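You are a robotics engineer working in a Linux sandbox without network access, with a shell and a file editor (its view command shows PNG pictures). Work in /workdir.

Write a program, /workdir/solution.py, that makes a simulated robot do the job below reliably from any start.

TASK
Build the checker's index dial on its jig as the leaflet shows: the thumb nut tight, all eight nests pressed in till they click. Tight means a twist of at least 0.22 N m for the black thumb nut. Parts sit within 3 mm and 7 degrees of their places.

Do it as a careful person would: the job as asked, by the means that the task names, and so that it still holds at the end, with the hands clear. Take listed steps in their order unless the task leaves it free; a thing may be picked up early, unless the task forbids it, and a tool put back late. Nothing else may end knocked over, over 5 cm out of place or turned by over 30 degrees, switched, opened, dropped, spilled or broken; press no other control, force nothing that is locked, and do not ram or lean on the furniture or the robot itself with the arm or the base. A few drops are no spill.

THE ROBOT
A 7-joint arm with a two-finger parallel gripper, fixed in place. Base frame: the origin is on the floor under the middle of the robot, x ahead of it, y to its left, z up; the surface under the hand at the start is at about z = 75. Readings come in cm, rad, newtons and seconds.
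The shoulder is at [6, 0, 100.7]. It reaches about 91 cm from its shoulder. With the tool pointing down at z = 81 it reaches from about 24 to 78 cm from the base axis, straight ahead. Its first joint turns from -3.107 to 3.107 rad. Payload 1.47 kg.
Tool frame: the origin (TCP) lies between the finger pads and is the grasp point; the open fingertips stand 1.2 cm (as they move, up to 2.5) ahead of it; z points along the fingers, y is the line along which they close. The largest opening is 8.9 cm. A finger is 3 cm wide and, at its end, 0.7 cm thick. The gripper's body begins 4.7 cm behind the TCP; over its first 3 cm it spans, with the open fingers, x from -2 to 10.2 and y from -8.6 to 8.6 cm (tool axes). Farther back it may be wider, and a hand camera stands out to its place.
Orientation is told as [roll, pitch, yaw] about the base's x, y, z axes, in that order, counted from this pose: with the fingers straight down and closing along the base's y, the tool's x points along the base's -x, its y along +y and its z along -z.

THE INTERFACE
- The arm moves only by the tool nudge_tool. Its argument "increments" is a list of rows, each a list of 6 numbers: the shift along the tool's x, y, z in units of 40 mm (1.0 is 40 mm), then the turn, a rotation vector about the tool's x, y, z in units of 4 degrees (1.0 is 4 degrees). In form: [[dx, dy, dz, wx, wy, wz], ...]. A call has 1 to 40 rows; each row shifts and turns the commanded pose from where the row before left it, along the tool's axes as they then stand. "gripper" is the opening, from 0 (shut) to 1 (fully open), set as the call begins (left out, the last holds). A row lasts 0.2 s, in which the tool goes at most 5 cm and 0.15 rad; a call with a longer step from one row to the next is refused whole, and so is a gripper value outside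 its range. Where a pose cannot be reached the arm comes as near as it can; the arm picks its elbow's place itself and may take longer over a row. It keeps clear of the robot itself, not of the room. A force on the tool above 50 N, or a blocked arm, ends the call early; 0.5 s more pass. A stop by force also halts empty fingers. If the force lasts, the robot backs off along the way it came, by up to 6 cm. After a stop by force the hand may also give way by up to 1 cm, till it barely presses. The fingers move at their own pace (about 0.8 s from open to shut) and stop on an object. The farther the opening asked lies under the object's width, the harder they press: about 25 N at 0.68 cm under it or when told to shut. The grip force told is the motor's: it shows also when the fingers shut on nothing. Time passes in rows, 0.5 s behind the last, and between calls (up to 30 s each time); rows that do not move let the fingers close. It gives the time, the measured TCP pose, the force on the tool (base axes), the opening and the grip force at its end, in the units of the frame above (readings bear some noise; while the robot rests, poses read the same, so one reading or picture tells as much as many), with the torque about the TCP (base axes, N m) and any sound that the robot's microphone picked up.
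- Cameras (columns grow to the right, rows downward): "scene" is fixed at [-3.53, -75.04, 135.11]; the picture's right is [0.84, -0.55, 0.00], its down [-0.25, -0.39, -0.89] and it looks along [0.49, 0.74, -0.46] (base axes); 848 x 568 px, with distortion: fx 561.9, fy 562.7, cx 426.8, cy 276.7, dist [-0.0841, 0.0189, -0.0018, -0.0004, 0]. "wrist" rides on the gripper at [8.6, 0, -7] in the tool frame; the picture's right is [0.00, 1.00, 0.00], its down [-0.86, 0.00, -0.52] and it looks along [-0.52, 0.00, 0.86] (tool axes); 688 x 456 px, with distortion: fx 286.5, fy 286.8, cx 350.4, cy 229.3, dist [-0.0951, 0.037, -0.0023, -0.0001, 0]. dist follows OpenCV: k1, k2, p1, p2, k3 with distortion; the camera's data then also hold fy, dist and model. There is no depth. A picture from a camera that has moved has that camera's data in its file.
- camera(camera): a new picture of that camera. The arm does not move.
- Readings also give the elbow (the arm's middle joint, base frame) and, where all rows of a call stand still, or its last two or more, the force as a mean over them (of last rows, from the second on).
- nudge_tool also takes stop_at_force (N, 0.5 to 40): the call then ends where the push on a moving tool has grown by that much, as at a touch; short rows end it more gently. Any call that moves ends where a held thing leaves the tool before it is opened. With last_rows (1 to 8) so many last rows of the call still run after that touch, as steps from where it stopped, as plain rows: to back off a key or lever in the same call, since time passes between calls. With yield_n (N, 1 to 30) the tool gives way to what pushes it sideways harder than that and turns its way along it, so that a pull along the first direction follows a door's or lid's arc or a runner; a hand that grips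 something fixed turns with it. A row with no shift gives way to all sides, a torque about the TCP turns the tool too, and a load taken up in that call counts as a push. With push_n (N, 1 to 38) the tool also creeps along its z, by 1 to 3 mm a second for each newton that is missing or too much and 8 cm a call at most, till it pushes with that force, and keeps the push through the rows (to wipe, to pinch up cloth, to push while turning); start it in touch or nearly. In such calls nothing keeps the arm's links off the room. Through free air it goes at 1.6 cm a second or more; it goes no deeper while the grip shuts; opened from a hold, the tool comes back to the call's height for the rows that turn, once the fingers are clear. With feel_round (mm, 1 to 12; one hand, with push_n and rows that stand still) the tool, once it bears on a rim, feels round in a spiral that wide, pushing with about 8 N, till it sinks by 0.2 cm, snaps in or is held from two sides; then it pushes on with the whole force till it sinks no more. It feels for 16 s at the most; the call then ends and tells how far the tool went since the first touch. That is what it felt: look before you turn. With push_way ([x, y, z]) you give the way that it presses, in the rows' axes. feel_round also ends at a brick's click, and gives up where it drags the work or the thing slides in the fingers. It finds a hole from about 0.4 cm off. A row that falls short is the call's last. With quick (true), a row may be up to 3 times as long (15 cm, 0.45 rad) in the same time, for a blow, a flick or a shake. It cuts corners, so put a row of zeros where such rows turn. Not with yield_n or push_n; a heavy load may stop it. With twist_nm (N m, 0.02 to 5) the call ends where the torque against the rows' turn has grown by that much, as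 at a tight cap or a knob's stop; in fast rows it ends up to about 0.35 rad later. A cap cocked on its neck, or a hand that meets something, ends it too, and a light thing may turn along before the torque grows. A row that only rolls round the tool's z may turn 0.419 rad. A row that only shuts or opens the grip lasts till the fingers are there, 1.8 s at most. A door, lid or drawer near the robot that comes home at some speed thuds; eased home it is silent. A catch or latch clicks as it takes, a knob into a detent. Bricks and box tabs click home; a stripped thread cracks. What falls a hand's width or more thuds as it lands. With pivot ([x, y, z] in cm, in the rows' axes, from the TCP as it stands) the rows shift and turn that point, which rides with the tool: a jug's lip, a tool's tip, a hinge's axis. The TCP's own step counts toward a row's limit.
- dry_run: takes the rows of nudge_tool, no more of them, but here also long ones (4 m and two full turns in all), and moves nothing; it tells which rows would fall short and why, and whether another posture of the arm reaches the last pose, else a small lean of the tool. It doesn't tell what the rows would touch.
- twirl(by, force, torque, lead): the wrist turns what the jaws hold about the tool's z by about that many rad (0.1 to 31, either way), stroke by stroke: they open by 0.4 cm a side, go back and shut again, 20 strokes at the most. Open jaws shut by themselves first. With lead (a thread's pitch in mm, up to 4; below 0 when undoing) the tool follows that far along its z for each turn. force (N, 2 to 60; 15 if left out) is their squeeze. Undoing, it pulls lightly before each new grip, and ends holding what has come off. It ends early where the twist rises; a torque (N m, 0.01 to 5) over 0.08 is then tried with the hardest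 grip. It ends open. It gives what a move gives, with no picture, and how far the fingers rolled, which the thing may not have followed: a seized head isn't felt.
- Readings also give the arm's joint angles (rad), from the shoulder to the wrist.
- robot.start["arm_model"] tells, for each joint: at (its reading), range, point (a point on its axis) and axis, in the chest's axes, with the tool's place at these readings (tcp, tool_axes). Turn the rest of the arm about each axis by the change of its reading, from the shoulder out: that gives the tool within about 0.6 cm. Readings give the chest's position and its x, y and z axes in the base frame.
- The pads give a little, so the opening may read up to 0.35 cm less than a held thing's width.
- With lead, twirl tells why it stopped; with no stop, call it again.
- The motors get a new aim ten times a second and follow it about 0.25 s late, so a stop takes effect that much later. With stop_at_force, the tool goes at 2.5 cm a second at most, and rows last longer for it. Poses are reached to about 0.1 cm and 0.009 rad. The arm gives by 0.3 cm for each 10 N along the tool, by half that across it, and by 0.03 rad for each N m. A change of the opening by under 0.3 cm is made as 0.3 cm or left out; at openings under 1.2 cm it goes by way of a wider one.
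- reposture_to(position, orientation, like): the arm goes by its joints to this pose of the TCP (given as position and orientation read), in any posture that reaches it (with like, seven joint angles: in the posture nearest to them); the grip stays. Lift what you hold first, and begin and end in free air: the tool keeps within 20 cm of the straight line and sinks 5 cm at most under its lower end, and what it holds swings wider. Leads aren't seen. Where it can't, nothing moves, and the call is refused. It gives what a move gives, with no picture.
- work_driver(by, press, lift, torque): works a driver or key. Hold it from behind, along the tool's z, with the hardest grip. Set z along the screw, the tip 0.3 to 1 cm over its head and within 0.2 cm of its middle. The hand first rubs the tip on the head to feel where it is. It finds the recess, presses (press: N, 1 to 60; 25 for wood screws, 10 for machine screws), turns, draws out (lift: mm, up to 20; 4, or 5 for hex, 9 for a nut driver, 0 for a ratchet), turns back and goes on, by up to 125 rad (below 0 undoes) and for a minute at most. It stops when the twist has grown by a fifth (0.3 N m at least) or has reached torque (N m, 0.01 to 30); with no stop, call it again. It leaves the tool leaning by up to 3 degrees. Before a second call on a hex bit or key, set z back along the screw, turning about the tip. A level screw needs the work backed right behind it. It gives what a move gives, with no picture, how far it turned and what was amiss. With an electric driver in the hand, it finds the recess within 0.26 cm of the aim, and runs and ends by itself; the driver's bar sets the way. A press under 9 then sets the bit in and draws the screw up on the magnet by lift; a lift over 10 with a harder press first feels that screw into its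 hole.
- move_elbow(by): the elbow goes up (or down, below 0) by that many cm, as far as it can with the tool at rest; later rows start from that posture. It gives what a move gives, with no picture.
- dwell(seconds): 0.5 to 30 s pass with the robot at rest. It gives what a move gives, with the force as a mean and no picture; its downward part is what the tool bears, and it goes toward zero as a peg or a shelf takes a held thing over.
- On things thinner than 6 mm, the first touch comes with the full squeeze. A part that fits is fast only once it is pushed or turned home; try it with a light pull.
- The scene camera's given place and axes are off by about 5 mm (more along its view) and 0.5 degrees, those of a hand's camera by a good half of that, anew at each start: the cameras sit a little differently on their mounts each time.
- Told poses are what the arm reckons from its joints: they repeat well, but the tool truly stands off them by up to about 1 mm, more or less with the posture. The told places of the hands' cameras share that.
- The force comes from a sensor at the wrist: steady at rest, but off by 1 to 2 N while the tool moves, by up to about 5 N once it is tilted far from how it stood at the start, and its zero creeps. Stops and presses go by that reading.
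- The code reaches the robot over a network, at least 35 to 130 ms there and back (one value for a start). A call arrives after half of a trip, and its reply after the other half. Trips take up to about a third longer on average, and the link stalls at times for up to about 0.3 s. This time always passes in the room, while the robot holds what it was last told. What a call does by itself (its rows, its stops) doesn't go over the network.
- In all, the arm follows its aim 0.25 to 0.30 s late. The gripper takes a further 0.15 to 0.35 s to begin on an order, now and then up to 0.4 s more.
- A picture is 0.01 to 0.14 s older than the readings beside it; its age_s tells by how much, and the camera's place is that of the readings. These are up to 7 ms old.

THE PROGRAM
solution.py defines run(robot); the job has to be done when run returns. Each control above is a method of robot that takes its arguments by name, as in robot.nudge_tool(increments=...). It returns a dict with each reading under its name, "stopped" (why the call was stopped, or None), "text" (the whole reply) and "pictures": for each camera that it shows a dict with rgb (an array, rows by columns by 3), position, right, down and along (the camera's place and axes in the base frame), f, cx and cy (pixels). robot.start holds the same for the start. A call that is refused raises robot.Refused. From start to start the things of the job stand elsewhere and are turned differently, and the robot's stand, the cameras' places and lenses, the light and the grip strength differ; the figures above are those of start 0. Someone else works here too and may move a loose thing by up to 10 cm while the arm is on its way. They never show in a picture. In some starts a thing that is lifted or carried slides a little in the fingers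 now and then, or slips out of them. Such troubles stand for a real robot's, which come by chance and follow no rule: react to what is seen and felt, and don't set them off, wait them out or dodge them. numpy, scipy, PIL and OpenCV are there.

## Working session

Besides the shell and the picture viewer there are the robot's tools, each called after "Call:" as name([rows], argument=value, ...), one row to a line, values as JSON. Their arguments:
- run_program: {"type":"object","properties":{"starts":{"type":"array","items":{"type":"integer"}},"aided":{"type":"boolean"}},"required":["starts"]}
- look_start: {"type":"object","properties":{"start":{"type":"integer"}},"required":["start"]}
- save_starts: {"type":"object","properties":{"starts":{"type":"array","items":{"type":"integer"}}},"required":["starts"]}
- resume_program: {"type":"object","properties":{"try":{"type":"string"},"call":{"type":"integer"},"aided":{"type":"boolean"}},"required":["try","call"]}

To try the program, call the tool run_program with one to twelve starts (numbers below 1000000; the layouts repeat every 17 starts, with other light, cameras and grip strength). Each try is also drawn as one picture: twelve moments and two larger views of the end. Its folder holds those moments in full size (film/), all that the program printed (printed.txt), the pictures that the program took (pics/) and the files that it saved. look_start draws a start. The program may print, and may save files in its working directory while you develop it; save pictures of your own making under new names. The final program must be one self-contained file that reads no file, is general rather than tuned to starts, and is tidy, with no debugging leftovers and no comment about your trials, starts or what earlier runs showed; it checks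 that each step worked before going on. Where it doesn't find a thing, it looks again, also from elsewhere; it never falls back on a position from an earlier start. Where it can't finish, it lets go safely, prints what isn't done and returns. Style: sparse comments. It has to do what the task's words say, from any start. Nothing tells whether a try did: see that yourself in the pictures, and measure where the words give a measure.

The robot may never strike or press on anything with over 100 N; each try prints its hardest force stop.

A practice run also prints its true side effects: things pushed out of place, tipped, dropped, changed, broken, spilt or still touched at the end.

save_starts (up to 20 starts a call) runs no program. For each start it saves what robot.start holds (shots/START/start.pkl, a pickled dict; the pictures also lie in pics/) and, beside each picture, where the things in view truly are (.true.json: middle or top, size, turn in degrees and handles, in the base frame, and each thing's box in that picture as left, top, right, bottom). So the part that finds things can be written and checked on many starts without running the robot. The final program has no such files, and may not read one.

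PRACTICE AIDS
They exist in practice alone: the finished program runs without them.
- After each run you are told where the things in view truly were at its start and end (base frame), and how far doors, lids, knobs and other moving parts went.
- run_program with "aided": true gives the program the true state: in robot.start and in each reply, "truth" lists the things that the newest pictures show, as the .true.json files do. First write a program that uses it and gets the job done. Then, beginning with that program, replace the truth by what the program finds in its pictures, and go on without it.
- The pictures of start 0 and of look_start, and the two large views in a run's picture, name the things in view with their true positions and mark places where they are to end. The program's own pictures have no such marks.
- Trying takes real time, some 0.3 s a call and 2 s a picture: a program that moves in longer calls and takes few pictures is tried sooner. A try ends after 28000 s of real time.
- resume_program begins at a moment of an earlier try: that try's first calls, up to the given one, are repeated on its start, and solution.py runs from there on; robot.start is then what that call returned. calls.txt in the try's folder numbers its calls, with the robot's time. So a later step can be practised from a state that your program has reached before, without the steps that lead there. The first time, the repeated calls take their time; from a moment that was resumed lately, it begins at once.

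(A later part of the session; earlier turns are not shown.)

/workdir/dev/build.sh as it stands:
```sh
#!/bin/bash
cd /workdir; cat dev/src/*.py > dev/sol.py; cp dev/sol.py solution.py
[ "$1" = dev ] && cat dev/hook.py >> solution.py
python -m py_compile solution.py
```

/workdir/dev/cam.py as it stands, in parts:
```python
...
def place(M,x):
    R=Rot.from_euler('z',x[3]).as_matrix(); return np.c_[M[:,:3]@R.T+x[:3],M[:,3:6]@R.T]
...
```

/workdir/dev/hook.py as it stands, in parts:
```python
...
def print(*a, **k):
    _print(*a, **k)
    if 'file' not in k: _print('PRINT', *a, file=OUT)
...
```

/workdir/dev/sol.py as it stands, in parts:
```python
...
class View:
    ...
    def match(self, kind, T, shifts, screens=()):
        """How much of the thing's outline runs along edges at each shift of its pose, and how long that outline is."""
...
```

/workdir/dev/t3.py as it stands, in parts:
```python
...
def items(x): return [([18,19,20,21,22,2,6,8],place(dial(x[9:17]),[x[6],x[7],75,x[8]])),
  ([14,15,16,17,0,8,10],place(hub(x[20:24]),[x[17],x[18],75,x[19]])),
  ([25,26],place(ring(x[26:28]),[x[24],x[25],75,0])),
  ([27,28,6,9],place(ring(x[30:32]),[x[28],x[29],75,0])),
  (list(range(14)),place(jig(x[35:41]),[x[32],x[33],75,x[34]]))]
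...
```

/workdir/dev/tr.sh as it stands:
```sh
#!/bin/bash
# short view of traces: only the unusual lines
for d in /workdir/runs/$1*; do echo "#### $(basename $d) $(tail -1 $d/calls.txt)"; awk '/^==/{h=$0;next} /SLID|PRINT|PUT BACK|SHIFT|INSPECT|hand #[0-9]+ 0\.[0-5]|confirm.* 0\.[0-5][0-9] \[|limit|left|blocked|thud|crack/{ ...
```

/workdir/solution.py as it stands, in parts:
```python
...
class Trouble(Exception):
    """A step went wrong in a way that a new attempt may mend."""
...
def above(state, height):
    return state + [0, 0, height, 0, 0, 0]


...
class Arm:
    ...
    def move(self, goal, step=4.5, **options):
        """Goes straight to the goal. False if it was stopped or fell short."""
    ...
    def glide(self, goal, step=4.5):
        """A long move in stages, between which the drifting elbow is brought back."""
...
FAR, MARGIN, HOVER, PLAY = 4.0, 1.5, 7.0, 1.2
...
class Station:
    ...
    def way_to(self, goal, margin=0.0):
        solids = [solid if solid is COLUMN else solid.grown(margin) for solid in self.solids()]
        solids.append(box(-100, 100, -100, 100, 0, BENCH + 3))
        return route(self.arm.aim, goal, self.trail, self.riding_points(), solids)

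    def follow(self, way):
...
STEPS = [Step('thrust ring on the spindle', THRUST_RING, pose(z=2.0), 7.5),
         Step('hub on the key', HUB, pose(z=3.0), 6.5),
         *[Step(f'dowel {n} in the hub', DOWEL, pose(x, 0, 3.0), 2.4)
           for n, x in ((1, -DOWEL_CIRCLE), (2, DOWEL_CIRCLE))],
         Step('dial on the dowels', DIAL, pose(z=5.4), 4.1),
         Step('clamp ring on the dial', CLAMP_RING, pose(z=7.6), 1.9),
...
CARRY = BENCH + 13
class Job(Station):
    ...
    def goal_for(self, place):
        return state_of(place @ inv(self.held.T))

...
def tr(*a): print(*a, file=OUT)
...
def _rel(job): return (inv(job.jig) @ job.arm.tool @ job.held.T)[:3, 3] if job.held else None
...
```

```bash
cd /workdir && cat > dev/drop_some.py <<'E'
DROPS = __DROPS__
_hover = Job.hover
def hover(self, place, least=CARRY):
    n = len(STEPS) - len(self.left)
    if least == CARRY and n in DROPS:
        DROPS.remove(n); arm = self.arm
        rng = np.random.default_rng(int(self.jig[0, 3] * 1000) + n)
        way = self.way_to(above(self.goal_for(place), max(least - place[2, 3], HOVER)))
        k = rng.integers(len(way)); self.follow(way[:k])
        a, b, f = arm.aim.copy(), way[k], rng.uniform(0.0, 0.95)
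        arm.glide(a + f * (b - a))
        tr('  DROP at', _rel(self))
        arm.move(arm.aim + 0.05 * (b - a), 1, gripper=min((self.held.kind.width + 1.5) / 8.9, 1)); self.held = None
        raise Trouble('dropped on purpose')
    return _hover(self, place, least)
Job.hover = hover
_jrun = Job.run
def jrun(self):
    self.left = self.left[:__LAST__]; STEPS[:] = STEPS[:__LAST__]
    _jrun(self)
Job.run = jrun
E
cat > dev/dropbuild.sh <<'E'
#!/bin/bash
cd /workdir; dev/build.sh dev; sed "s/__DROPS__/[$1]/; s/__LAST__/$2/g" dev/drop_some.py >> solution.py; python -m py_compile solution.py
E
chmod +x dev/dropbuild.sh; sed -i 's/SLID|/SLID|DROP|/' dev/tr.sh; dev/dropbuild.sh 0,1,2 4
```

```text
(no output)
```

Call:
run_program(starts=[22,25,30,9], aided=true)

```text
start 22: the program ran to its end; ended at 2825 s after 1884 calls; force stops 0; side effects: none; picture: runs/026_start22/film.png
truly, at the start (base frame, cm): bronze thrust ring middle [53.2, 2.9, 75.5], turned -17.0 degrees; dial hub middle [51.8, 30.5, 76.2], turned 172.0 degrees; index dial middle [36.1, 20.9, 76.1], turned -169.0 degrees; steel clamp ring middle [48.0, 39.0, 75.5], turned -19.0 degrees; steel dowel middle [55.6, -15.8, 77.4], turned -100.0 degrees; steel dowel middle [54.8, -20.1, 77.4], turned -100.0 degrees; yellow reject gate middle [53.3, -34.3, 76.0], turned -94.0 degrees; red nest middle [35.3, -21.6, 76.3], turned -91.0 degrees; red nest middle [35.2, -26.8, 76.3], turned -91.0 degrees; red nest middle [35.1, -32.0, 76.3], turned -91.0 degrees; red nest middle [35.0, -37.2, 76.3], turned -91.0 degrees; red nest middle [40.7, -21.7, 76.3], turned -91.0 degrees; red nest middle [40.6, -26.9, 76.3], turned -91.0 degrees; red nest middle [40.5, -32.1, 76.3], turned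 -91.0 degrees; red nest middle [40.4, -37.3, 76.3], turned -91.0 degrees; black thumb nut middle [39.6, 40.2, 76.1], turned 43.0 degrees
truly, at the end (base frame, cm): bronze thrust ring middle [44.8, -1.0, 77.5], turned -47.0 degrees; index dial middle [36.1, 20.9, 76.1], turned -169.0 degrees; steel dowel middle [44.8, -2.9, 79.9], turned -169.0 degrees; steel dowel middle [44.8, 0.9, 79.9], turned -97.0 degrees; yellow reject gate middle [53.3, -34.3, 76.0], turned -94.0 degrees; red nest middle [35.3, -21.6, 76.3], turned -91.0 degrees; red nest middle [35.2, -26.8, 76.3], turned -91.0 degrees; red nest middle [35.1, -32.0, 76.3], turned -91.0 degrees; red nest middle [35.0, -37.2, 76.3], turned -91.0 degrees; red nest middle [40.7, -21.7, 76.3], turned -91.0 degrees; red nest middle [40.6, -26.9, 76.3], turned -91.0 degrees; red nest middle [40.5, -32.1, 76.3], turned -91.0 degrees; red nest middle [40.4, -37.3, 76.3], turned -91.0 degrees; black thumb nut middle [39.6, 40.2, 76.1], turned 43.0 degrees; dowel holder middle [55.2, -18.0, 75.9], turned -100.0 degrees; leaflet middle [67.7, 14.0, 88.3], turned -90.0 degrees
thrust ring on the spindle: dropped on purpose
hub on the key: dropped on purpose
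dowel 1 in the hub: dropped on purpose
dowel 1 in the hub: there is no room for the hand
dowel 1 in the hub: the part is not where it was
dowel 1 in the hub: the part is not where it was
dowel 1 in the hub: the part is not where it was
dowel 1 in the hub: the part is not where it was
dowel 1 in the hub: the part is not where it was
dowel 2 in the hub: the part is not in sight
dowel 2 in the hub: the part is not where it was
The index dial is built.

start 25: the program ran to its end; ended at 3921 s after 2349 calls; force stops 0; side effects: none; picture: runs/026_start25/film.png
truly, at the start (base frame, cm): bronze thrust ring middle [23.5, 57.3, 75.5], turned -9.0 degrees; dial hub middle [-4.6, 56.6, 76.2], turned 98.0 degrees; index dial middle [9.4, 48.4, 76.1], turned 122.0 degrees; steel clamp ring middle [11.6, 68.2, 75.5], turned 17.0 degrees; steel dowel middle [52.1, 26.9, 77.4], turned -68.0 degrees; steel dowel middle [53.7, 22.9, 77.4], turned -68.0 degrees; yellow reject gate middle [50.1, 44.3, 76.0], turned -90.0 degrees; red nest middle [36.0, 16.0, 76.3], turned -42.0 degrees; red nest middle [39.9, 12.5, 76.3], turned -42.0 degrees; red nest middle [43.8, 9.0, 76.3], turned -42.0 degrees; red nest middle [47.6, 5.5, 76.3], turned -42.0 degrees; red nest middle [39.6, 20.0, 76.3], turned -42.0 degrees; red nest middle [43.5, 16.5, 76.3], turned -42.0 degrees; red nest middle [47.4, 13.0, 76.3], turned -42.0 degrees; red nest middle [51.2, 9.6, 76.3], turned -42.0 degrees; black thumb nut middle [3.5, 65.2, 76.1], turned 41.0 degrees
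truly, at the end (base frame, cm): bronze thrust ring middle [25.3, 53.0, 75.5], turned -7.0 degrees; dial hub middle [28.8, 41.6, 78.2], turned 135.0 degrees; index dial middle [9.3, 48.4, 76.1], turned 122.0 degrees; steel clamp ring middle [11.6, 68.2, 75.5], turned 17.0 degrees; steel dowel middle [27.5, 42.9, 78.9], turned 173.0 degrees; steel dowel middle [28.1, 42.4, 81.3], turned 80.0 degrees; yellow reject gate middle [50.1, 44.3, 76.0], turned -90.0 degrees; red nest middle [36.0, 16.0, 76.3], turned -42.0 degrees; red nest middle [39.9, 12.5, 76.3], turned -42.0 degrees; red nest middle [43.8, 9.0, 76.3], turned -42.0 degrees; red nest middle [47.6, 5.5, 76.3], turned -42.0 degrees; red nest middle [39.6, 20.0, 76.3], turned -42.0 degrees; red nest middle [43.5, 16.5, 76.3], turned -42.0 degrees; red nest middle [47.4, 13.0, 76.3], turned -42.0 degrees; red nest middle [51.2, 9.6, 76.3], turned -42.0 degrees; black thumb nut middle [3.5, 65.2, 76.1], turned 41.0 degrees
thrust ring on the spindle: dropped on purpose
hub on the key: dropped on purpose
hub on the key: the part does not go in
hub on the key: the part does not go in
hub on the key: the part does not go in
hub on the key: the part does not go in
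hub on the key: the part does not go in
hub on the key: the part does not go in
dowel 1 in the hub: dropped on purpose
dowel 1 in the hub: the part is not at its place
dowel 1 in the hub: the part does not go in
dowel 1 in the hub: the part does not go in
dowel 1 in the hub: the part is not at its place
dowel 1 in the hub: there is no room for the hand
dowel 1 in the hub: there is no room for the hand
dowel 1 in the hub: there is no room for the hand
Stopping: dowel 1 in the hub failed again and again
Not done: dowel 1 in the hub; dowel 2 in the hub

start 30: the program ran to its end; ended at 2299 s after 1473 calls; force stops 0; side effects: none; picture: runs/026_start30/film.png
truly, at the start (base frame, cm): bronze thrust ring middle [28.7, 58.7, 75.5], turned 146.0 degrees; dial hub middle [19.2, 67.4, 76.2], turned -39.0 degrees; index dial middle [14.6, 50.9, 76.1], turned -32.0 degrees; steel clamp ring middle [13.1, 71.6, 75.5], turned -38.0 degrees; steel dowel middle [52.6, 32.1, 77.4], turned -75.0 degrees; steel dowel middle [53.8, 27.9, 77.4], turned -75.0 degrees; yellow reject gate middle [73.6, 19.5, 76.0], turned -124.0 degrees; red nest middle [43.6, 13.5, 76.3], turned -43.0 degrees; red nest middle [47.4, 10.0, 76.3], turned -43.0 degrees; red nest middle [51.2, 6.4, 76.3], turned -43.0 degrees; red nest middle [55.0, 2.9, 76.3], turned -43.0 degrees; red nest middle [47.3, 17.5, 76.3], turned -43.0 degrees; red nest middle [51.1, 13.9, 76.3], turned -43.0 degrees; red nest middle [54.9, 10.4, 76.3], turned -43.0 degrees; red nest middle [58.7, 6.8, 76.3], turned -43.0 degrees; black thumb nut middle [4.9, 65.1, 76.1], turned 20.0 degrees
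truly, at the end (base frame, cm): bronze thrust ring middle [35.9, 41.5, 77.5], turned 53.0 degrees; dial hub middle [35.9, 41.6, 79.2], turned -44.0 degrees; index dial middle [16.2, 45.3, 76.1], turned -31.0 degrees; steel dowel middle [37.3, 40.2, 79.9], turned -147.0 degrees; yellow reject gate middle [35.2, 24.4, 76.0], turned 108.0 degrees; red nest middle [43.5, 13.6, 76.3], turned -43.0 degrees; red nest middle [47.4, 10.0, 76.3], turned -43.0 degrees; red nest middle [51.2, 6.4, 76.3], turned -43.0 degrees; red nest middle [55.0, 2.9, 76.3], turned -43.0 degrees; red nest middle [47.3, 17.5, 76.3], turned -43.0 degrees; red nest middle [51.1, 13.9, 76.3], turned -43.0 degrees; red nest middle [54.9, 10.4, 76.3], turned -43.0 degrees; red nest middle [58.7, 6.8, 76.3], turned -43.0 degrees; dowel holder middle [53.2, 30.0, 75.9], turned -75.0 degrees; leaflet middle [41.5, 68.4, 88.3], turned -45.0 degrees; nest tray middle [51.2, 10.2, 75.7], turned -43.0 degrees
thrust ring on the spindle: dropped on purpose
hub on the key: dropped on purpose
dowel 1 in the hub: dropped on purpose
dowel 1 in the hub: the fingers met something
dowel 1 in the hub: the part does not go in
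dowel 1 in the hub: the part is not at its place
dowel 2 in the hub: the part is not in sight
The index dial is built.

start 9: the program ran to its end; ended at 2999 s after 1941 calls; force stops 0; side effects: none; picture: runs/026_start9/film.png
truly, at the start (base frame, cm): bronze thrust ring middle [52.9, -3.5, 75.5], turned -93.0 degrees; dial hub middle [29.3, 34.9, 76.2], turned -23.0 degrees; index dial middle [37.8, 17.0, 76.1], turned -79.0 degrees; steel clamp ring middle [45.2, 33.5, 75.5], turned 3.0 degrees; steel dowel middle [52.4, -21.0, 77.4], turned -85.0 degrees; steel dowel middle [52.7, -25.4, 77.4], turned -85.0 degrees; yellow reject gate middle [51.7, -40.3, 76.0], turned 29.0 degrees; red nest middle [33.4, -24.8, 76.3], turned -86.0 degrees; red nest middle [33.8, -30.0, 76.3], turned -86.0 degrees; red nest middle [34.2, -35.2, 76.3], turned -86.0 degrees; red nest middle [34.6, -40.4, 76.3], turned -86.0 degrees; red nest middle [38.8, -24.4, 76.3], turned -86.0 degrees; red nest middle [39.2, -29.6, 76.3], turned -86.0 degrees; red nest middle [39.6, -34.8, 76.3], turned -86.0 degrees; red nest middle [40.0, -40.0, 76.3], turned -86.0 degrees; black thumb nut middle [52.8, 15.0, 76.1], turned 75.0 degrees
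truly, at the end (base frame, cm): bronze thrust ring middle [52.8, -3.5, 75.5], turned -85.0 degrees; dial hub middle [44.8, -1.0, 78.2], turned -90.0 degrees; index dial middle [37.8, 17.0, 76.1], turned -79.0 degrees; steel clamp ring middle [45.2, 33.5, 75.5], turned 3.0 degrees; steel dowel middle [46.1, -2.4, 81.3], turned -90.0 degrees; steel dowel middle [44.8, 0.8, 78.9], turned 144.0 degrees; yellow reject gate middle [51.7, -40.3, 76.0], turned 29.0 degrees; red nest middle [33.4, -24.8, 76.3], turned -86.0 degrees; red nest middle [33.8, -30.0, 76.3], turned -86.0 degrees; red nest middle [34.2, -35.2, 76.3], turned -86.0 degrees; red nest middle [34.6, -40.4, 76.3], turned -86.0 degrees; red nest middle [38.8, -24.4, 76.3], turned -86.0 degrees; red nest middle [39.2, -29.6, 76.3], turned -86.0 degrees; red nest middle [39.6, -34.8, 76.3], turned -86.0 degrees; red nest middle [40.0, -40.0, 76.3], turned -86.0 degrees; black thumb nut middle [52.8, 15.0, 76.1], turned 75.0 degrees
thrust ring on the spindle: dropped on purpose
hub on the key: the part is not where it was
hub on the key: dropped on purpose
hub on the key: the part does not go in
hub on the key: the part does not go in
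hub on the key: the part is not at its place
hub on the key: the fingers met something
dowel 1 in the hub: dropped on purpose
dowel 1 in the hub: there is no room for the hand
dowel 1 in the hub: there is no room for the hand
dowel 1 in the hub: there is no room for the hand
dowel 1 in the hub: there is no room for the hand
dowel 1 in the hub: there is no room for the hand
dowel 1 in the hub: there is no room for the hand
dowel 1 in the hub: the part is not at its place
Stopping: dowel 1 in the hub failed again and again
Not done: dowel 1 in the hub; dowel 2 in the hub
```

```bash
cd /workdir; for s in 22 30; do echo "### $s"; grep -E "^==|DROP|PRINT|INSPECT|SHIFT|seen_at|touch|pick|release|caught|felt" runs/026_start$s/trace.txt | cut -c1-165; done; grep -h seen_at runs/026_start{9,25}/trace.txt | head -8
```

```text
### 22
== thrust ring on the spindle t=64.7
  pick [-3.89  8.37  0.  ] turn [342.  -0.]
   fit pick #14 thrust ring 0.76 [-0.04 -0.02  0.  ] [0. 0. 0.]
  DROP at [-2.77  4.41 12.01]
PRINT thrust ring on the spindle: dropped on purpose
   fit seen_at #15 thrust ring 0.00 [-0.   -0.84 -0.  ] [0. 0. 0.]
   fit seen_at #16 thrust ring 0.34 [ 0.    0.06 -0.33] [0. 0. 0.]
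   fit seen_at #17 thrust ring 0.00 [-0.4  0.  -0. ] [0. 0. 0.]
  INSPECT #32 thrust ring 0.78 (array([-1.51,  9.18,  0.5 ]), 0, False) ('bronze thrust ring', array([ 0.05, -0.01,  0.  ]), 180)
== thrust ring on the spindle t=253.2
  pick [-1.51  9.18  0.  ] turn [338.  -0.]
   fit pick #36 thrust ring 0.75 [ 0.01 -0.01  0.  ] [0. 0. 0.]
  release [-0.    0.04  2.48] [0.0, 0.1, -1.5]
   fit seen_at #38 thrust ring 0.81 [ 0.03 -0.2  -0.26] [0. 0. 0.]
== hub on the key t=295.3
  pick [-31.35   7.1    0.  ] turn [304.  -0.]
   fit pick #40 hub 0.82 [-0.03 -0.07  0.  ] [ 0.  0. -0.]
  DROP at [-15.67   3.46  10.08]
PRINT hub on the key: dropped on purpose
   fit seen_at #42 hub 0.57 [-0.08  0.18 -1.49] [0.  0.  1.1]
== dowel 1 in the hub t=328.4
  pick [14.82 10.8   0.5 ] turn [322.  -8.]
  DROP at [ 3.25  3.23 11.22]
PRINT dowel 1 in the hub: dropped on purpose
  touch -0.82
  INSPECT #59 dowel 0.39 (array([2.45, 2.86, 3.1 ]), 0, False) ('steel dowel', array([0.05, 0.07, 0.  ]), 0)
  INSPECT #62 dowel 0.00 None None
  INSPECT #65 dowel 0.42 (array([-35.58,  14.51,   2.84]), 30, True) ('steel clamp ring', array([-11.22,   4.42,  -2.34]), 0)
  INSPECT #68 dowel 0.35 (array([-33.25,  13.92,   1.38]), 90, True) ('steel clamp ring', array([-10.64,   6.75,  -0.88]), 0)
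  INSPECT #71 dowel 0.00 None None
== dowel 1 in the hub t=620.0
PRINT dowel 1 in the hub: there is no room for the hand
  touch -0.86
  INSPECT #89 dowel 0.49 (array([2.4 , 2.85, 3.1 ]), 0, False) ('steel dowel', array([0.07, 0.02, 0.  ]), 0)
  INSPECT #92 dowel 0.36 (array([-35.59,  14.53,   2.85]), 29, True) ('steel clamp ring', array([-11.24,   4.4 ,  -2.35]), 0)
  INSPECT #95 dowel 0.36 (array([ 5.57, 14.56,  2.84]), 30, True) ('steel dowel', array([-11.64,   3.16,   0.26]), 0)
  INSPECT #98 dowel 0.00 None None
  INSPECT #101 dowel 0.30 (array([-1.32, 14.63,  2.36]), 57, True) ('steel dowel', array([-11.7 ,  -3.72,   0.74]), 0)
== dowel 1 in the hub t=883.9
  pick [2.4  2.85 1.2 ] turn [147. -16.]
PRINT dowel 1 in the hub: the part is not where it was
  touch -0.90
  INSPECT #120 dowel 0.46 (array([2.43, 2.87, 3.1 ]), 0, False) ('steel dowel', array([0.05, 0.05, 0.  ]), 0)
  INSPECT #123 dowel 0.35 (array([30.99,  7.21,  1.12]), 66, True) ('yellow reject gate', array([ 1.25, -2.3 , -0.12]), 0)
  INSPECT #126 dowel 0.00 None None
  INSPECT #129 dowel 0.00 None None
  INSPECT #132 dowel 0.32 (array([-15.59,  13.8 ,   1.86]), 89, True) ('dial hub', array([-4.15, -0.59, -0.66]), 0)
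== dowel 1 in the hub t=1162.2
  pick [2.43 2.87 1.2 ] turn [139. -16.]
PRINT dowel 1 in the hub: the part is not where it was
  touch -0.86
  INSPECT #150 dowel 0.42 (array([2.4 , 2.89, 3.1 ]), 0, False) ('steel dowel', array([0.03, 0.02, 0.  ]), 0)
  INSPECT #153 dowel 0.00 None None
  INSPECT #156 dowel 0.30 (array([ 5.51, 14.35,  2.25]), 27, True) ('steel dowel', array([-11.44,   3.11,   0.85]), 0)
  INSPECT #159 dowel 0.37 (array([-27.13,  14.05,   1.38]), 90, True) ('dial hub', array([ -4.38, -12.13,  -0.18]), 0)
  INSPECT #162 dowel 0.00 None None
== dowel 1 in the hub t=1422.4
  pick [2.4  2.89 1.2 ] turn [139. -16.]
PRINT dowel 1 in the hub: the part is not where it was
  touch -0.83
  INSPECT #182 dowel 0.47 (array([2.41, 2.86, 3.1 ]), 0, False) ('steel dowel', array([0.06, 0.03, 0.  ]), 0)
  INSPECT #185 dowel 0.38 (array([30.96,  7.46,  1.14]), 66, True) ('yellow reject gate', array([ 1.01, -2.33, -0.14]), 0)
  INSPECT #188 dowel 0.00 None None
  INSPECT #191 dowel 0.00 None None
  INSPECT #194 dowel 0.00 None None
== dowel 1 in the hub t=1676.6
  pick [2.41 2.86 1.2 ] turn [148. -16.]
PRINT dowel 1 in the hub: the part is not where it was
  touch -0.79
  INSPECT #213 dowel 0.42 (array([2.42, 2.86, 3.1 ]), 0, False) ('steel dowel', array([0.06, 0.03, 0.  ]), 0)
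  INSPECT #216 dowel 0.00 None None
  INSPECT #219 dowel 0.38 (array([-35.59,  14.59,   2.85]), 29, True) ('steel clamp ring', array([-11.3 ,   4.4 ,  -2.35]), 0)
  INSPECT #222 dowel 0.00 None None
  INSPECT #225 dowel 0.37 (array([ 5.59, 14.35,  2.39]), 29, True) ('steel dowel', array([-11.43,   3.19,   0.71]), 0)
== dowel 1 in the hub t=1967.8
  pick [2.42 2.86 1.2 ] turn [142. -16.]
PRINT dowel 1 in the hub: the part is not where it was
  touch -0.79
  INSPECT #244 dowel 0.00 None None
  INSPECT #247 dowel 0.37 (array([2.44, 2.9 , 3.1 ]), 0, False) ('steel dowel', array([0.02, 0.05, 0.  ]), 0)
  INSPECT #250 dowel 0.00 None None
  INSPECT #253 dowel 0.30 (array([-12.12,  13.66,   0.69]), 89, True) ('dial hub', array([-4.01,  2.88,  0.51]), 0)
  INSPECT #256 dowel 0.33 (array([ 5.56, 14.52,  2.86]), 28, True) ('steel dowel', array([-11.61,   3.16,   0.24]), 0)
== dowel 1 in the hub t=2220.8
  pick [14.87 10.72  0.5 ] turn [52.  8.]
  release None [0.9, 0.1, 0.3]
  pick [19.21  9.99  0.5 ] turn [297.  -8.]
  release [-1.81  0.    3.98] [0.7, 0.3, 0.0]
  touch 0.01
== dowel 2 in the hub t=2294.3
PRINT dowel 2 in the hub: the part is not in sight
  touch -0.86
  INSPECT #276 dowel 0.00 None None
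  INSPECT #279 dowel 0.48 (array([2.41, 2.89, 3.1 ]), 0, False) ('steel dowel', array([0.03, 0.02, 0.  ]), 0)
  INSPECT #282 dowel 0.33 (array([-3.  , 13.66,  0.61]), 90, True) ('steel dowel', array([-10.73,  -5.41,   2.49]), 0)
  INSPECT #285 dowel 0.00 None None
  INSPECT #288 dowel 0.30 (array([-17.23,  13.86,   1.92]), 74, True) ('dial hub', array([-4.21, -2.23, -0.72]), 0)
== dowel 2 in the hub t=2526.4
  pick [2.41 2.89 1.2 ] turn [332.  16.]
PRINT dowel 2 in the hub: the part is not where it was
  touch -0.91
  INSPECT #308 dowel 0.00 None None
  INSPECT #311 dowel 0.43 (array([2.43, 2.89, 3.1 ]), 0, False) ('steel dowel', array([0.03, 0.04, 0.  ]), 0)
  INSPECT #314 dowel 0.00 None None
  INSPECT #317 dowel 0.38 (array([ 5.57, 14.62,  2.85]), 30, True) ('steel dowel', array([-11.71,   3.16,   0.25]), 0)
  INSPECT #320 dowel 0.22 (array([-11.73,  13.81,   1.38]), 89, True) ('dial hub', array([-4.16,  3.27, -0.18]), 0)
== dowel 2 in the hub t=2781.8
  pick [2.43 2.89 1.2 ] turn [320.  16.]
  release [1.92 0.04 3.95] [0.9, 0.3, 0.2]
  touch -0.01
PRINT The index dial is built.
### 30
== thrust ring on the spindle t=85.8
  pick [-17.21   7.03   0.  ] turn [246.  -0.]
   fit pick #16 thrust ring 0.84 [-0.04  0.05  0.  ] [0. 0. 0.]
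  DROP at [-6.25  2.55 10.89]
PRINT thrust ring on the spindle: dropped on purpose
   fit seen_at #17 thrust ring 0.41 [ 0.01  0.01 -0.42] [0. 0. 0.]
   fit seen_at #18 thrust ring 0.00 [-0. -0.  0.] [0. 0. 0.]
   fit seen_at #19 thrust ring 0.37 [ 0.05 -0.01  0.15] [0. 0. 0.]
  INSPECT #35 thrust ring 0.75 (array([-11.91,   0.75,   0.5 ]), 0, False) ('bronze thrust ring', array([0.04, 0.1 , 0.  ]), 180)
== thrust ring on the spindle t=290.5
  pick [-11.91   0.75   0.  ] turn [254.  -0.]
   fit pick #39 thrust ring 0.82 [-0.08  0.06  0.  ] [0. 0. 0.]
  release [ 0.   -0.01  2.49] [0.2, 0.1, -1.3]
   fit seen_at #41 thrust ring 0.86 [ 0.12 -0.09 -0.16] [0. 0. 0.]
== hub on the key t=328.1
  pick [-30.05   6.4    0.  ] turn [243.  -0.]
   fit pick #43 hub 0.85 [0.11 0.07 0.  ] [ 0.   0.  -0.3]
  DROP at [-19.71   4.15   9.09]
PRINT hub on the key: dropped on purpose
   fit seen_at #44 hub 0.34 [ 0.08 -0.   -0.07] [ 0.   0.  -3.5]
   fit seen_at #45 hub 0.34 [ 0.12  0.1  -1.78] [ 0.   0.  -0.3]
   fit seen_at #46 hub 0.30 [-0.04 -0.13 -0.12] [ 0.   0.  -7.4]
  INSPECT #62 hub 0.76 (array([-18.9 ,   3.56,   1.2 ]), 0, False) ('dial hub', array([0.11, 0.09, 0.  ]), 0)
== hub on the key t=497.6
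  pick [-18.9    3.56   0.  ] turn [250.  -0.]
   fit pick #66 hub 0.81 [0.   0.05 0.  ] [0.  0.  0.1]
  caught [-0.02  0.1   5.11]
  felt 14 [0.07 0.07 2.97] [-0.2, -0.4, 0.8]
  release [0.07 0.07 2.97] [-0.2, -0.4, 0.8]
   fit seen_at #68 hub 0.95 [ 0.13  0.   -0.11] [0.  0.  0.5]
== dowel 1 in the hub t=540.7
  pick [18.4   5.12  0.5 ] turn [115.   8.]
  DROP at [17.93  5.01  7.67]
PRINT dowel 1 in the hub: dropped on purpose
  touch -0.99
  INSPECT #86 dowel 0.34 (array([-35.6 ,  14.6 ,   2.84]), 31, True) ('steel clamp ring', array([-7.74, -5.42, -2.34]), 0)
  INSPECT #89 dowel 0.26 (array([-6.3 ,  2.74,  1.43]), 84, True) ('bronze thrust ring', array([ 2.65, -6.44,  1.07]), 180)
  INSPECT #92 dowel 0.43 (array([41.68, 11.55,  0.38]), 90, True) ('yellow reject gate', array([ 0.14, -0.84,  0.62]), 0)
  INSPECT #95 dowel 0.19 (array([32.97, 19.65,  2.56]), 65, True) ('yellow reject gate', array([  0.6 , -12.72,  -1.56]), 0)
  INSPECT #98 dowel 0.24 (array([11.08, -5.28,  1.54]), 89, True) ('bronze thrust ring', array([-4.  , 11.5 ,  0.96]), 180)
== dowel 1 in the hub t=814.7
  pick [40.58 13.09  0.39] turn [246.  50.]
PRINT dowel 1 in the hub: the fingers met something
  touch -0.79
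  INSPECT #116 dowel 0.00 None None
  INSPECT #119 dowel 0.33 (array([ 4.16, 13.63,  0.72]), 90, True) ('bronze thrust ring', array([-12.44,  -6.78,   1.78]), 180)
  INSPECT #122 dowel 0.31 (array([-35.56,  14.61,   2.84]), 30, True) ('steel clamp ring', array([-7.77, -5.4 , -2.34]), 0)
  INSPECT #125 dowel 0.43 (array([40.7 , 13.01,  1.08]), 68, True) ('yellow reject gate', array([-0.1 , -2.88, -0.08]), 0)
  INSPECT #128 dowel 0.00 None None
== dowel 1 in the hub t=1080.4
  SHIFT to [ 13.  -13.    0.4] tilt [68. 90.]
  pick [41.64 11.52  0.37] turn [ 59. -30.]
  release [ 12.97 -12.95   1.63] [0.0, -0.3, 0.2]
  INSPECT #131 dowel 0.42 (array([ 14.39, -12.96,   0.72]), 80, True) ('yellow reject gate', array([-1.83,  1.58,  0.28]), 0)
  pick [ 12.53 -13.06   0.39] turn [286.  50.]
  caught [-2.21  0.26  6.56]
  felt 14 [-2.34 -0.07  5.4 ] [-0.1, 0.1, -0.6]
  caught [-2.49 -0.08  4.51]
  felt 14 [-2.6  -0.08  3.8 ] [0.7, -0.2, 7.6]
  caught [-2.05 -0.05  4.32]
  felt 14 [-3.1   0.14  3.45] [-0.1, 0.3, 0.2]
  caught [-2.12  0.09  4.32]
  felt 14 [-2.91  0.21  3.6 ] [-0.4, 0.1, 0.0]
PRINT dowel 1 in the hub: the part does not go in
  release [ 12.49 -13.06   0.51] [-0.2, -0.2, 0.6]
  touch -0.82
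  INSPECT #153 dowel 0.00 None None
  INSPECT #156 dowel 0.04 (array([-5.6 ,  3.07,  0.97]), 85, True) ('bronze thrust ring', array([ 1.93, -6.18,  1.53]), 180)
  INSPECT #159 dowel 0.00 None None
  INSPECT #162 dowel 0.31 (array([-16.86, -20.32,   0.4 ]), 90, True) ('index dial', array([6.71, 6.25, 0.7 ]), 0)
  INSPECT #165 dowel 0.25 (array([ 34.58, -18.06,   2.13]), 80, True) ('red nest', array([ 3.65,  2.04, -0.83]), 0)
== dowel 1 in the hub t=1561.7
  pick [18.35  5.11  0.5 ] turn [115.   8.]
  release [-1.86  0.11  2.91] [0.1, -0.5, 0.7]
  touch -0.94
PRINT dowel 1 in the hub: the part is not at its place
  touch -0.93
  INSPECT #184 dowel 0.00 None None
  INSPECT #187 dowel 0.42 (array([-6.71, -0.36,  1.34]), 58, True) ('steel dowel', array([ 0.14,  0.06, -0.14]), 120)
  INSPECT #190 dowel 0.00 None None
  INSPECT #193 dowel 0.00 None None
  INSPECT #196 dowel 0.40 (array([-35.55,  14.59,   2.84]), 30, True) ('steel clamp ring', array([-7.76, -5.38, -2.34]), 0)
== dowel 1 in the hub t=1861.3
  pick [-8.32 -0.3   0.34] turn [253.   0.]
  release None [0.1, -0.4, 0.4]
  pick [18.4   5.07  0.5 ] turn [115.   8.]
  release None [-0.2, -0.5, 0.1]
  pick [22.22  2.89  0.5 ] turn [165.   8.]
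  release [-1.82 -0.02  3.8 ] [0.4, 0.0, -0.1]
  touch -0.07
== dowel 2 in the hub t=1949.2
PRINT dowel 2 in the hub: the part is not in sight
  touch -0.86
  INSPECT #216 dowel 0.50 (array([-7.24,  0.21,  1.08]), 68, True) ('steel dowel', array([ 0.12,  0.09, -0.08]), 111)
  INSPECT #219 dowel 0.32 (array([-35.57,  14.67,   2.84]), 31, True) ('steel clamp ring', array([-7.81, -5.44, -2.34]), 0)
  INSPECT #222 dowel 0.00 None None
  INSPECT #225 dowel 0.43 (array([ 4.12, 13.64,  0.58]), 90, True) ('bronze thrust ring', array([-12.41,  -6.81,   1.92]), 180)
  INSPECT #228 dowel 0.30 (array([-16.31, -20.43,   0.42]), 86, True) ('index dial', array([6.4 , 6.72, 0.68]), 0)
== dowel 2 in the hub t=2205.0
  SHIFT to [-14.   -1.    0.4] tilt [68. 90.]
  pick [-8.72  1.17  0.37] turn [220.  -0.]
  release [-14.09  -0.97   0.52] [-0.3, -0.2, 0.5]
  INSPECT #231 dowel 0.57 (array([-12.31,  -1.13,   0.41]), 89, True) ('steel dowel', array([ 0.15,  0.06, -0.01]), 90)
  pick [-10.41  -1.17   0.43] turn [64. 50.]
  release [ 1.89 -0.02  3.92] [-0.4, -0.4, 0.1]
  touch -0.06
PRINT The index dial is built.
   fit seen_at #15 thrust ring 0.56 [-0.02  0.3  -1.22] [0. 0. 0.]
   fit seen_at #25 hub 0.49 [ 0.1  -0.   -2.24] [ 0.   0.  -0.1]
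   fit seen_at #26 hub 0.37 [ 0.    0.03 -0.11] [ 0.  0. -5.]
   fit seen_at #27 hub 0.45 [ 0.12 -0.01 -2.35] [0.  0.  0.4]
   fit seen_at #70 hub 0.44 [ 0.01 -0.   -0.23] [0.  0.  0.9]
   fit seen_at #71 hub 0.35 [-0.08  0.18 -0.16] [ 0.   0.  -5.1]
   fit seen_at #72 hub 0.37 [-0.   -0.05 -0.38] [ 0.   0.  -7.7]
   fit seen_at #73 hub 0.33 [ 0.15 -0.05 -0.06] [ 0.   0.  -6.5]
```

```bash
cd /workdir && awk '/t=1561.7/{f=1} f{print; if(++n>14) exit}' runs/026_start30/trace.txt | cut -c1-170; echo; cat runs/0{16,17,24}*/trace.txt | grep -E "fit (seen_at|confirm)" | python3 -c "
import sys,re,collections,numpy as np
D=collections.defaultdict(list)
for l in sys.stdin:
    m=re.match(r' +fit \w+ #\d+ (.*) (\d\.\d\d) \[(.*?)\]',l); D[m[1]].append([float(m[2]),*map(float,m[3].split())])
np.set_printoptions(precision=2,suppress=True)
for k,a in D.items():
    a=np.array(a); print(k,len(a),'share',np.percentile(a[:,0],[0,5,20,50]),'xy',np.percentile(np.hypot(a[:,1],a[:,2]),[50,90,100]),'z',np.percentile(a[:,3],[0,10,50,90,100]))
"
```

```text
== dowel 1 in the hub t=1561.7
  pick [18.35  5.11  0.5 ] turn [115.   8.]
   fit sight #168 dowel block 0.97 [ 0.13 -0.13  0.  ] [ 0.   0.  -0.1]
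   fit sight #168 dowel block 0.96 [ 0.   -0.06  0.  ] [ 0.   0.  -0.1]
  held [0.48 0.   4.45] 0.8
   hand #169 0.81 SLID [ 0.27 -0.05  1.08] [-0.   8.9 -0. ] err [-0.75 -0.09 -2.49] tilt 0
  release [-1.86  0.11  2.91] [0.1, -0.5, 0.7]
  touch -0.94
PRINT dowel 1 in the hub: the part is not at its place
  PUT BACK 1617.7 None 0.0
  touch -0.93
survey 176 [('nest ', 51.1, 10.3), ('dowel', 53.0, 30.1), ('dowel', 53.6, 27.9), ('dowel', 52.4, 32.2)]
  INSPECT #184 dowel 0.00 None None
  INSPECT #187 dowel 0.42 (array([-6.71, -0.36,  1.34]), 58, True) ('steel dowel', array([ 0.14,  0.06, -0.14]), 120)
  INSPECT #190 dowel 0.00 None None

thrust ring 23 share [0.72 0.73 0.78 0.81] xy [0.09 0.2  0.24] z [-0.32 -0.3  -0.2  -0.02  0.03]
hub 21 share [0.72 0.78 0.79 0.9 ] xy [0.06 0.12 0.14] z [-0.22 -0.18 -0.12 -0.04 -0.02]
dowel 33 share [0.46 0.56 0.65 0.76] xy [0.04 0.1  0.18] z [-0.23 -0.16  0.07  0.14  0.17]
dial 24 share [0.8  0.82 0.86 0.94] xy [0.07 0.1  0.13] z [-0.04 -0.03  0.    0.02  0.05]
clamp ring 18 share [0.66 0.68 0.71 0.78] xy [0.13 0.2  0.23] z [-0.5  -0.4  -0.21 -0.14 -0.05]
thumb nut 17 share [0.7  0.72 0.75 0.78] xy [0.03 0.05 0.08] z [-0.13 -0.11 -0.05  0.    0.02]
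nest 136 share [0.89 0.92 0.96 0.98] xy [0.08 0.17 0.4 ] z [-0.27 -0.18 -0.05  0.06  0.16]
gate 17 share [0.76 0.78 0.84 0.91] xy [0.08 0.19 0.22] z [-0.19 -0.11  0.02  0.09  0.14]
```

```bash
cd /workdir && for s in 9 25; do echo "### $s"; awk '/^== dowel 1/{f=1} f' runs/026_start$s/trace.txt | grep -E "DROP|PRINT|INSPECT.*steel dowel.*\[ ?-?0\.|SHIFT|pick|release|caught|felt" | cut -c1-150 | head -24; done
```

```text
### 9
  pick [20.02  7.57  0.5 ] turn [118.   8.]
  DROP at [ 2.28  1.51 11.9 ]
PRINT dowel 1 in the hub: dropped on purpose
PRINT dowel 1 in the hub: there is no room for the hand
PRINT dowel 1 in the hub: there is no room for the hand
  INSPECT #194 dowel 0.29 (array([26.03,  8.01,  2.16]), 89, True) ('steel dowel', array([-0.11,  1.67,  0.24]), 0)
PRINT dowel 1 in the hub: there is no room for the hand
PRINT dowel 1 in the hub: there is no room for the hand
PRINT dowel 1 in the hub: there is no room for the hand
PRINT dowel 1 in the hub: there is no room for the hand
  pick [20.    7.56  0.5 ] turn [118.   8.]
  release None [-0.5, -0.8, 0.4]
  pick [24.38  7.95  0.5 ] turn [80. -8.]
  release [-1.83  0.01  3.88] [-0.2, -0.7, 0.0]
PRINT dowel 1 in the hub: the part is not at its place
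PRINT Stopping: dowel 1 in the hub failed again and again
PRINT Not done: dowel 1 in the hub; dowel 2 in the hub
### 25
  pick [26.82  6.02  0.5 ] turn [126.   8.]
  DROP at [22.8   5.1   8.28]
PRINT dowel 1 in the hub: dropped on purpose
  INSPECT #205 dowel 0.52 (array([19.79,  4.89,  0.36]), 88, True) ('steel dowel', array([ 0.1 , -0.12,  0.04]), 90)
  pick [17.89  4.95  0.28] turn [278.  40.]
  release [-1.95 -0.01  4.13] [0.5, -0.5, 1.4]
PRINT dowel 1 in the hub: the part is not at its place
  pick [26.84  6.    0.5 ] turn [126.   8.]
  release None [-0.6, -0.5, 1.2]
  pick [30.9   4.31  0.5 ] turn [133.  -8.]
  caught [-1.93  0.09  5.8 ]
  felt 14 [-1.95  0.12  5.66] [0.5, -0.3, 8.7]
  caught [-1.97  0.18  5.71]
  felt 14 [-1.69  0.69  4.16] [-0.4, -0.9, 2.4]
  caught [-1.93  0.07  5.81]
  felt 14 [-1.99  0.08  5.77] [-0.2, -0.7, 9.8]
  caught [-1.92 -0.01  5.77]
  felt 14 [-1.39  0.51  4.32] [-0.8, -0.8, 1.6]
PRINT dowel 1 in the hub: the part does not go in
  release [30.96  4.28  1.56] [-0.8, -0.6, 1.4]
  pick [26.85  5.95  0.5 ] turn [126.   8.]
  release None [-0.4, -0.6, 1.1]
  pick [30.9   4.22  0.5 ] turn [268.   8.]
  caught [-1.87  0.08  5.8 ]
```

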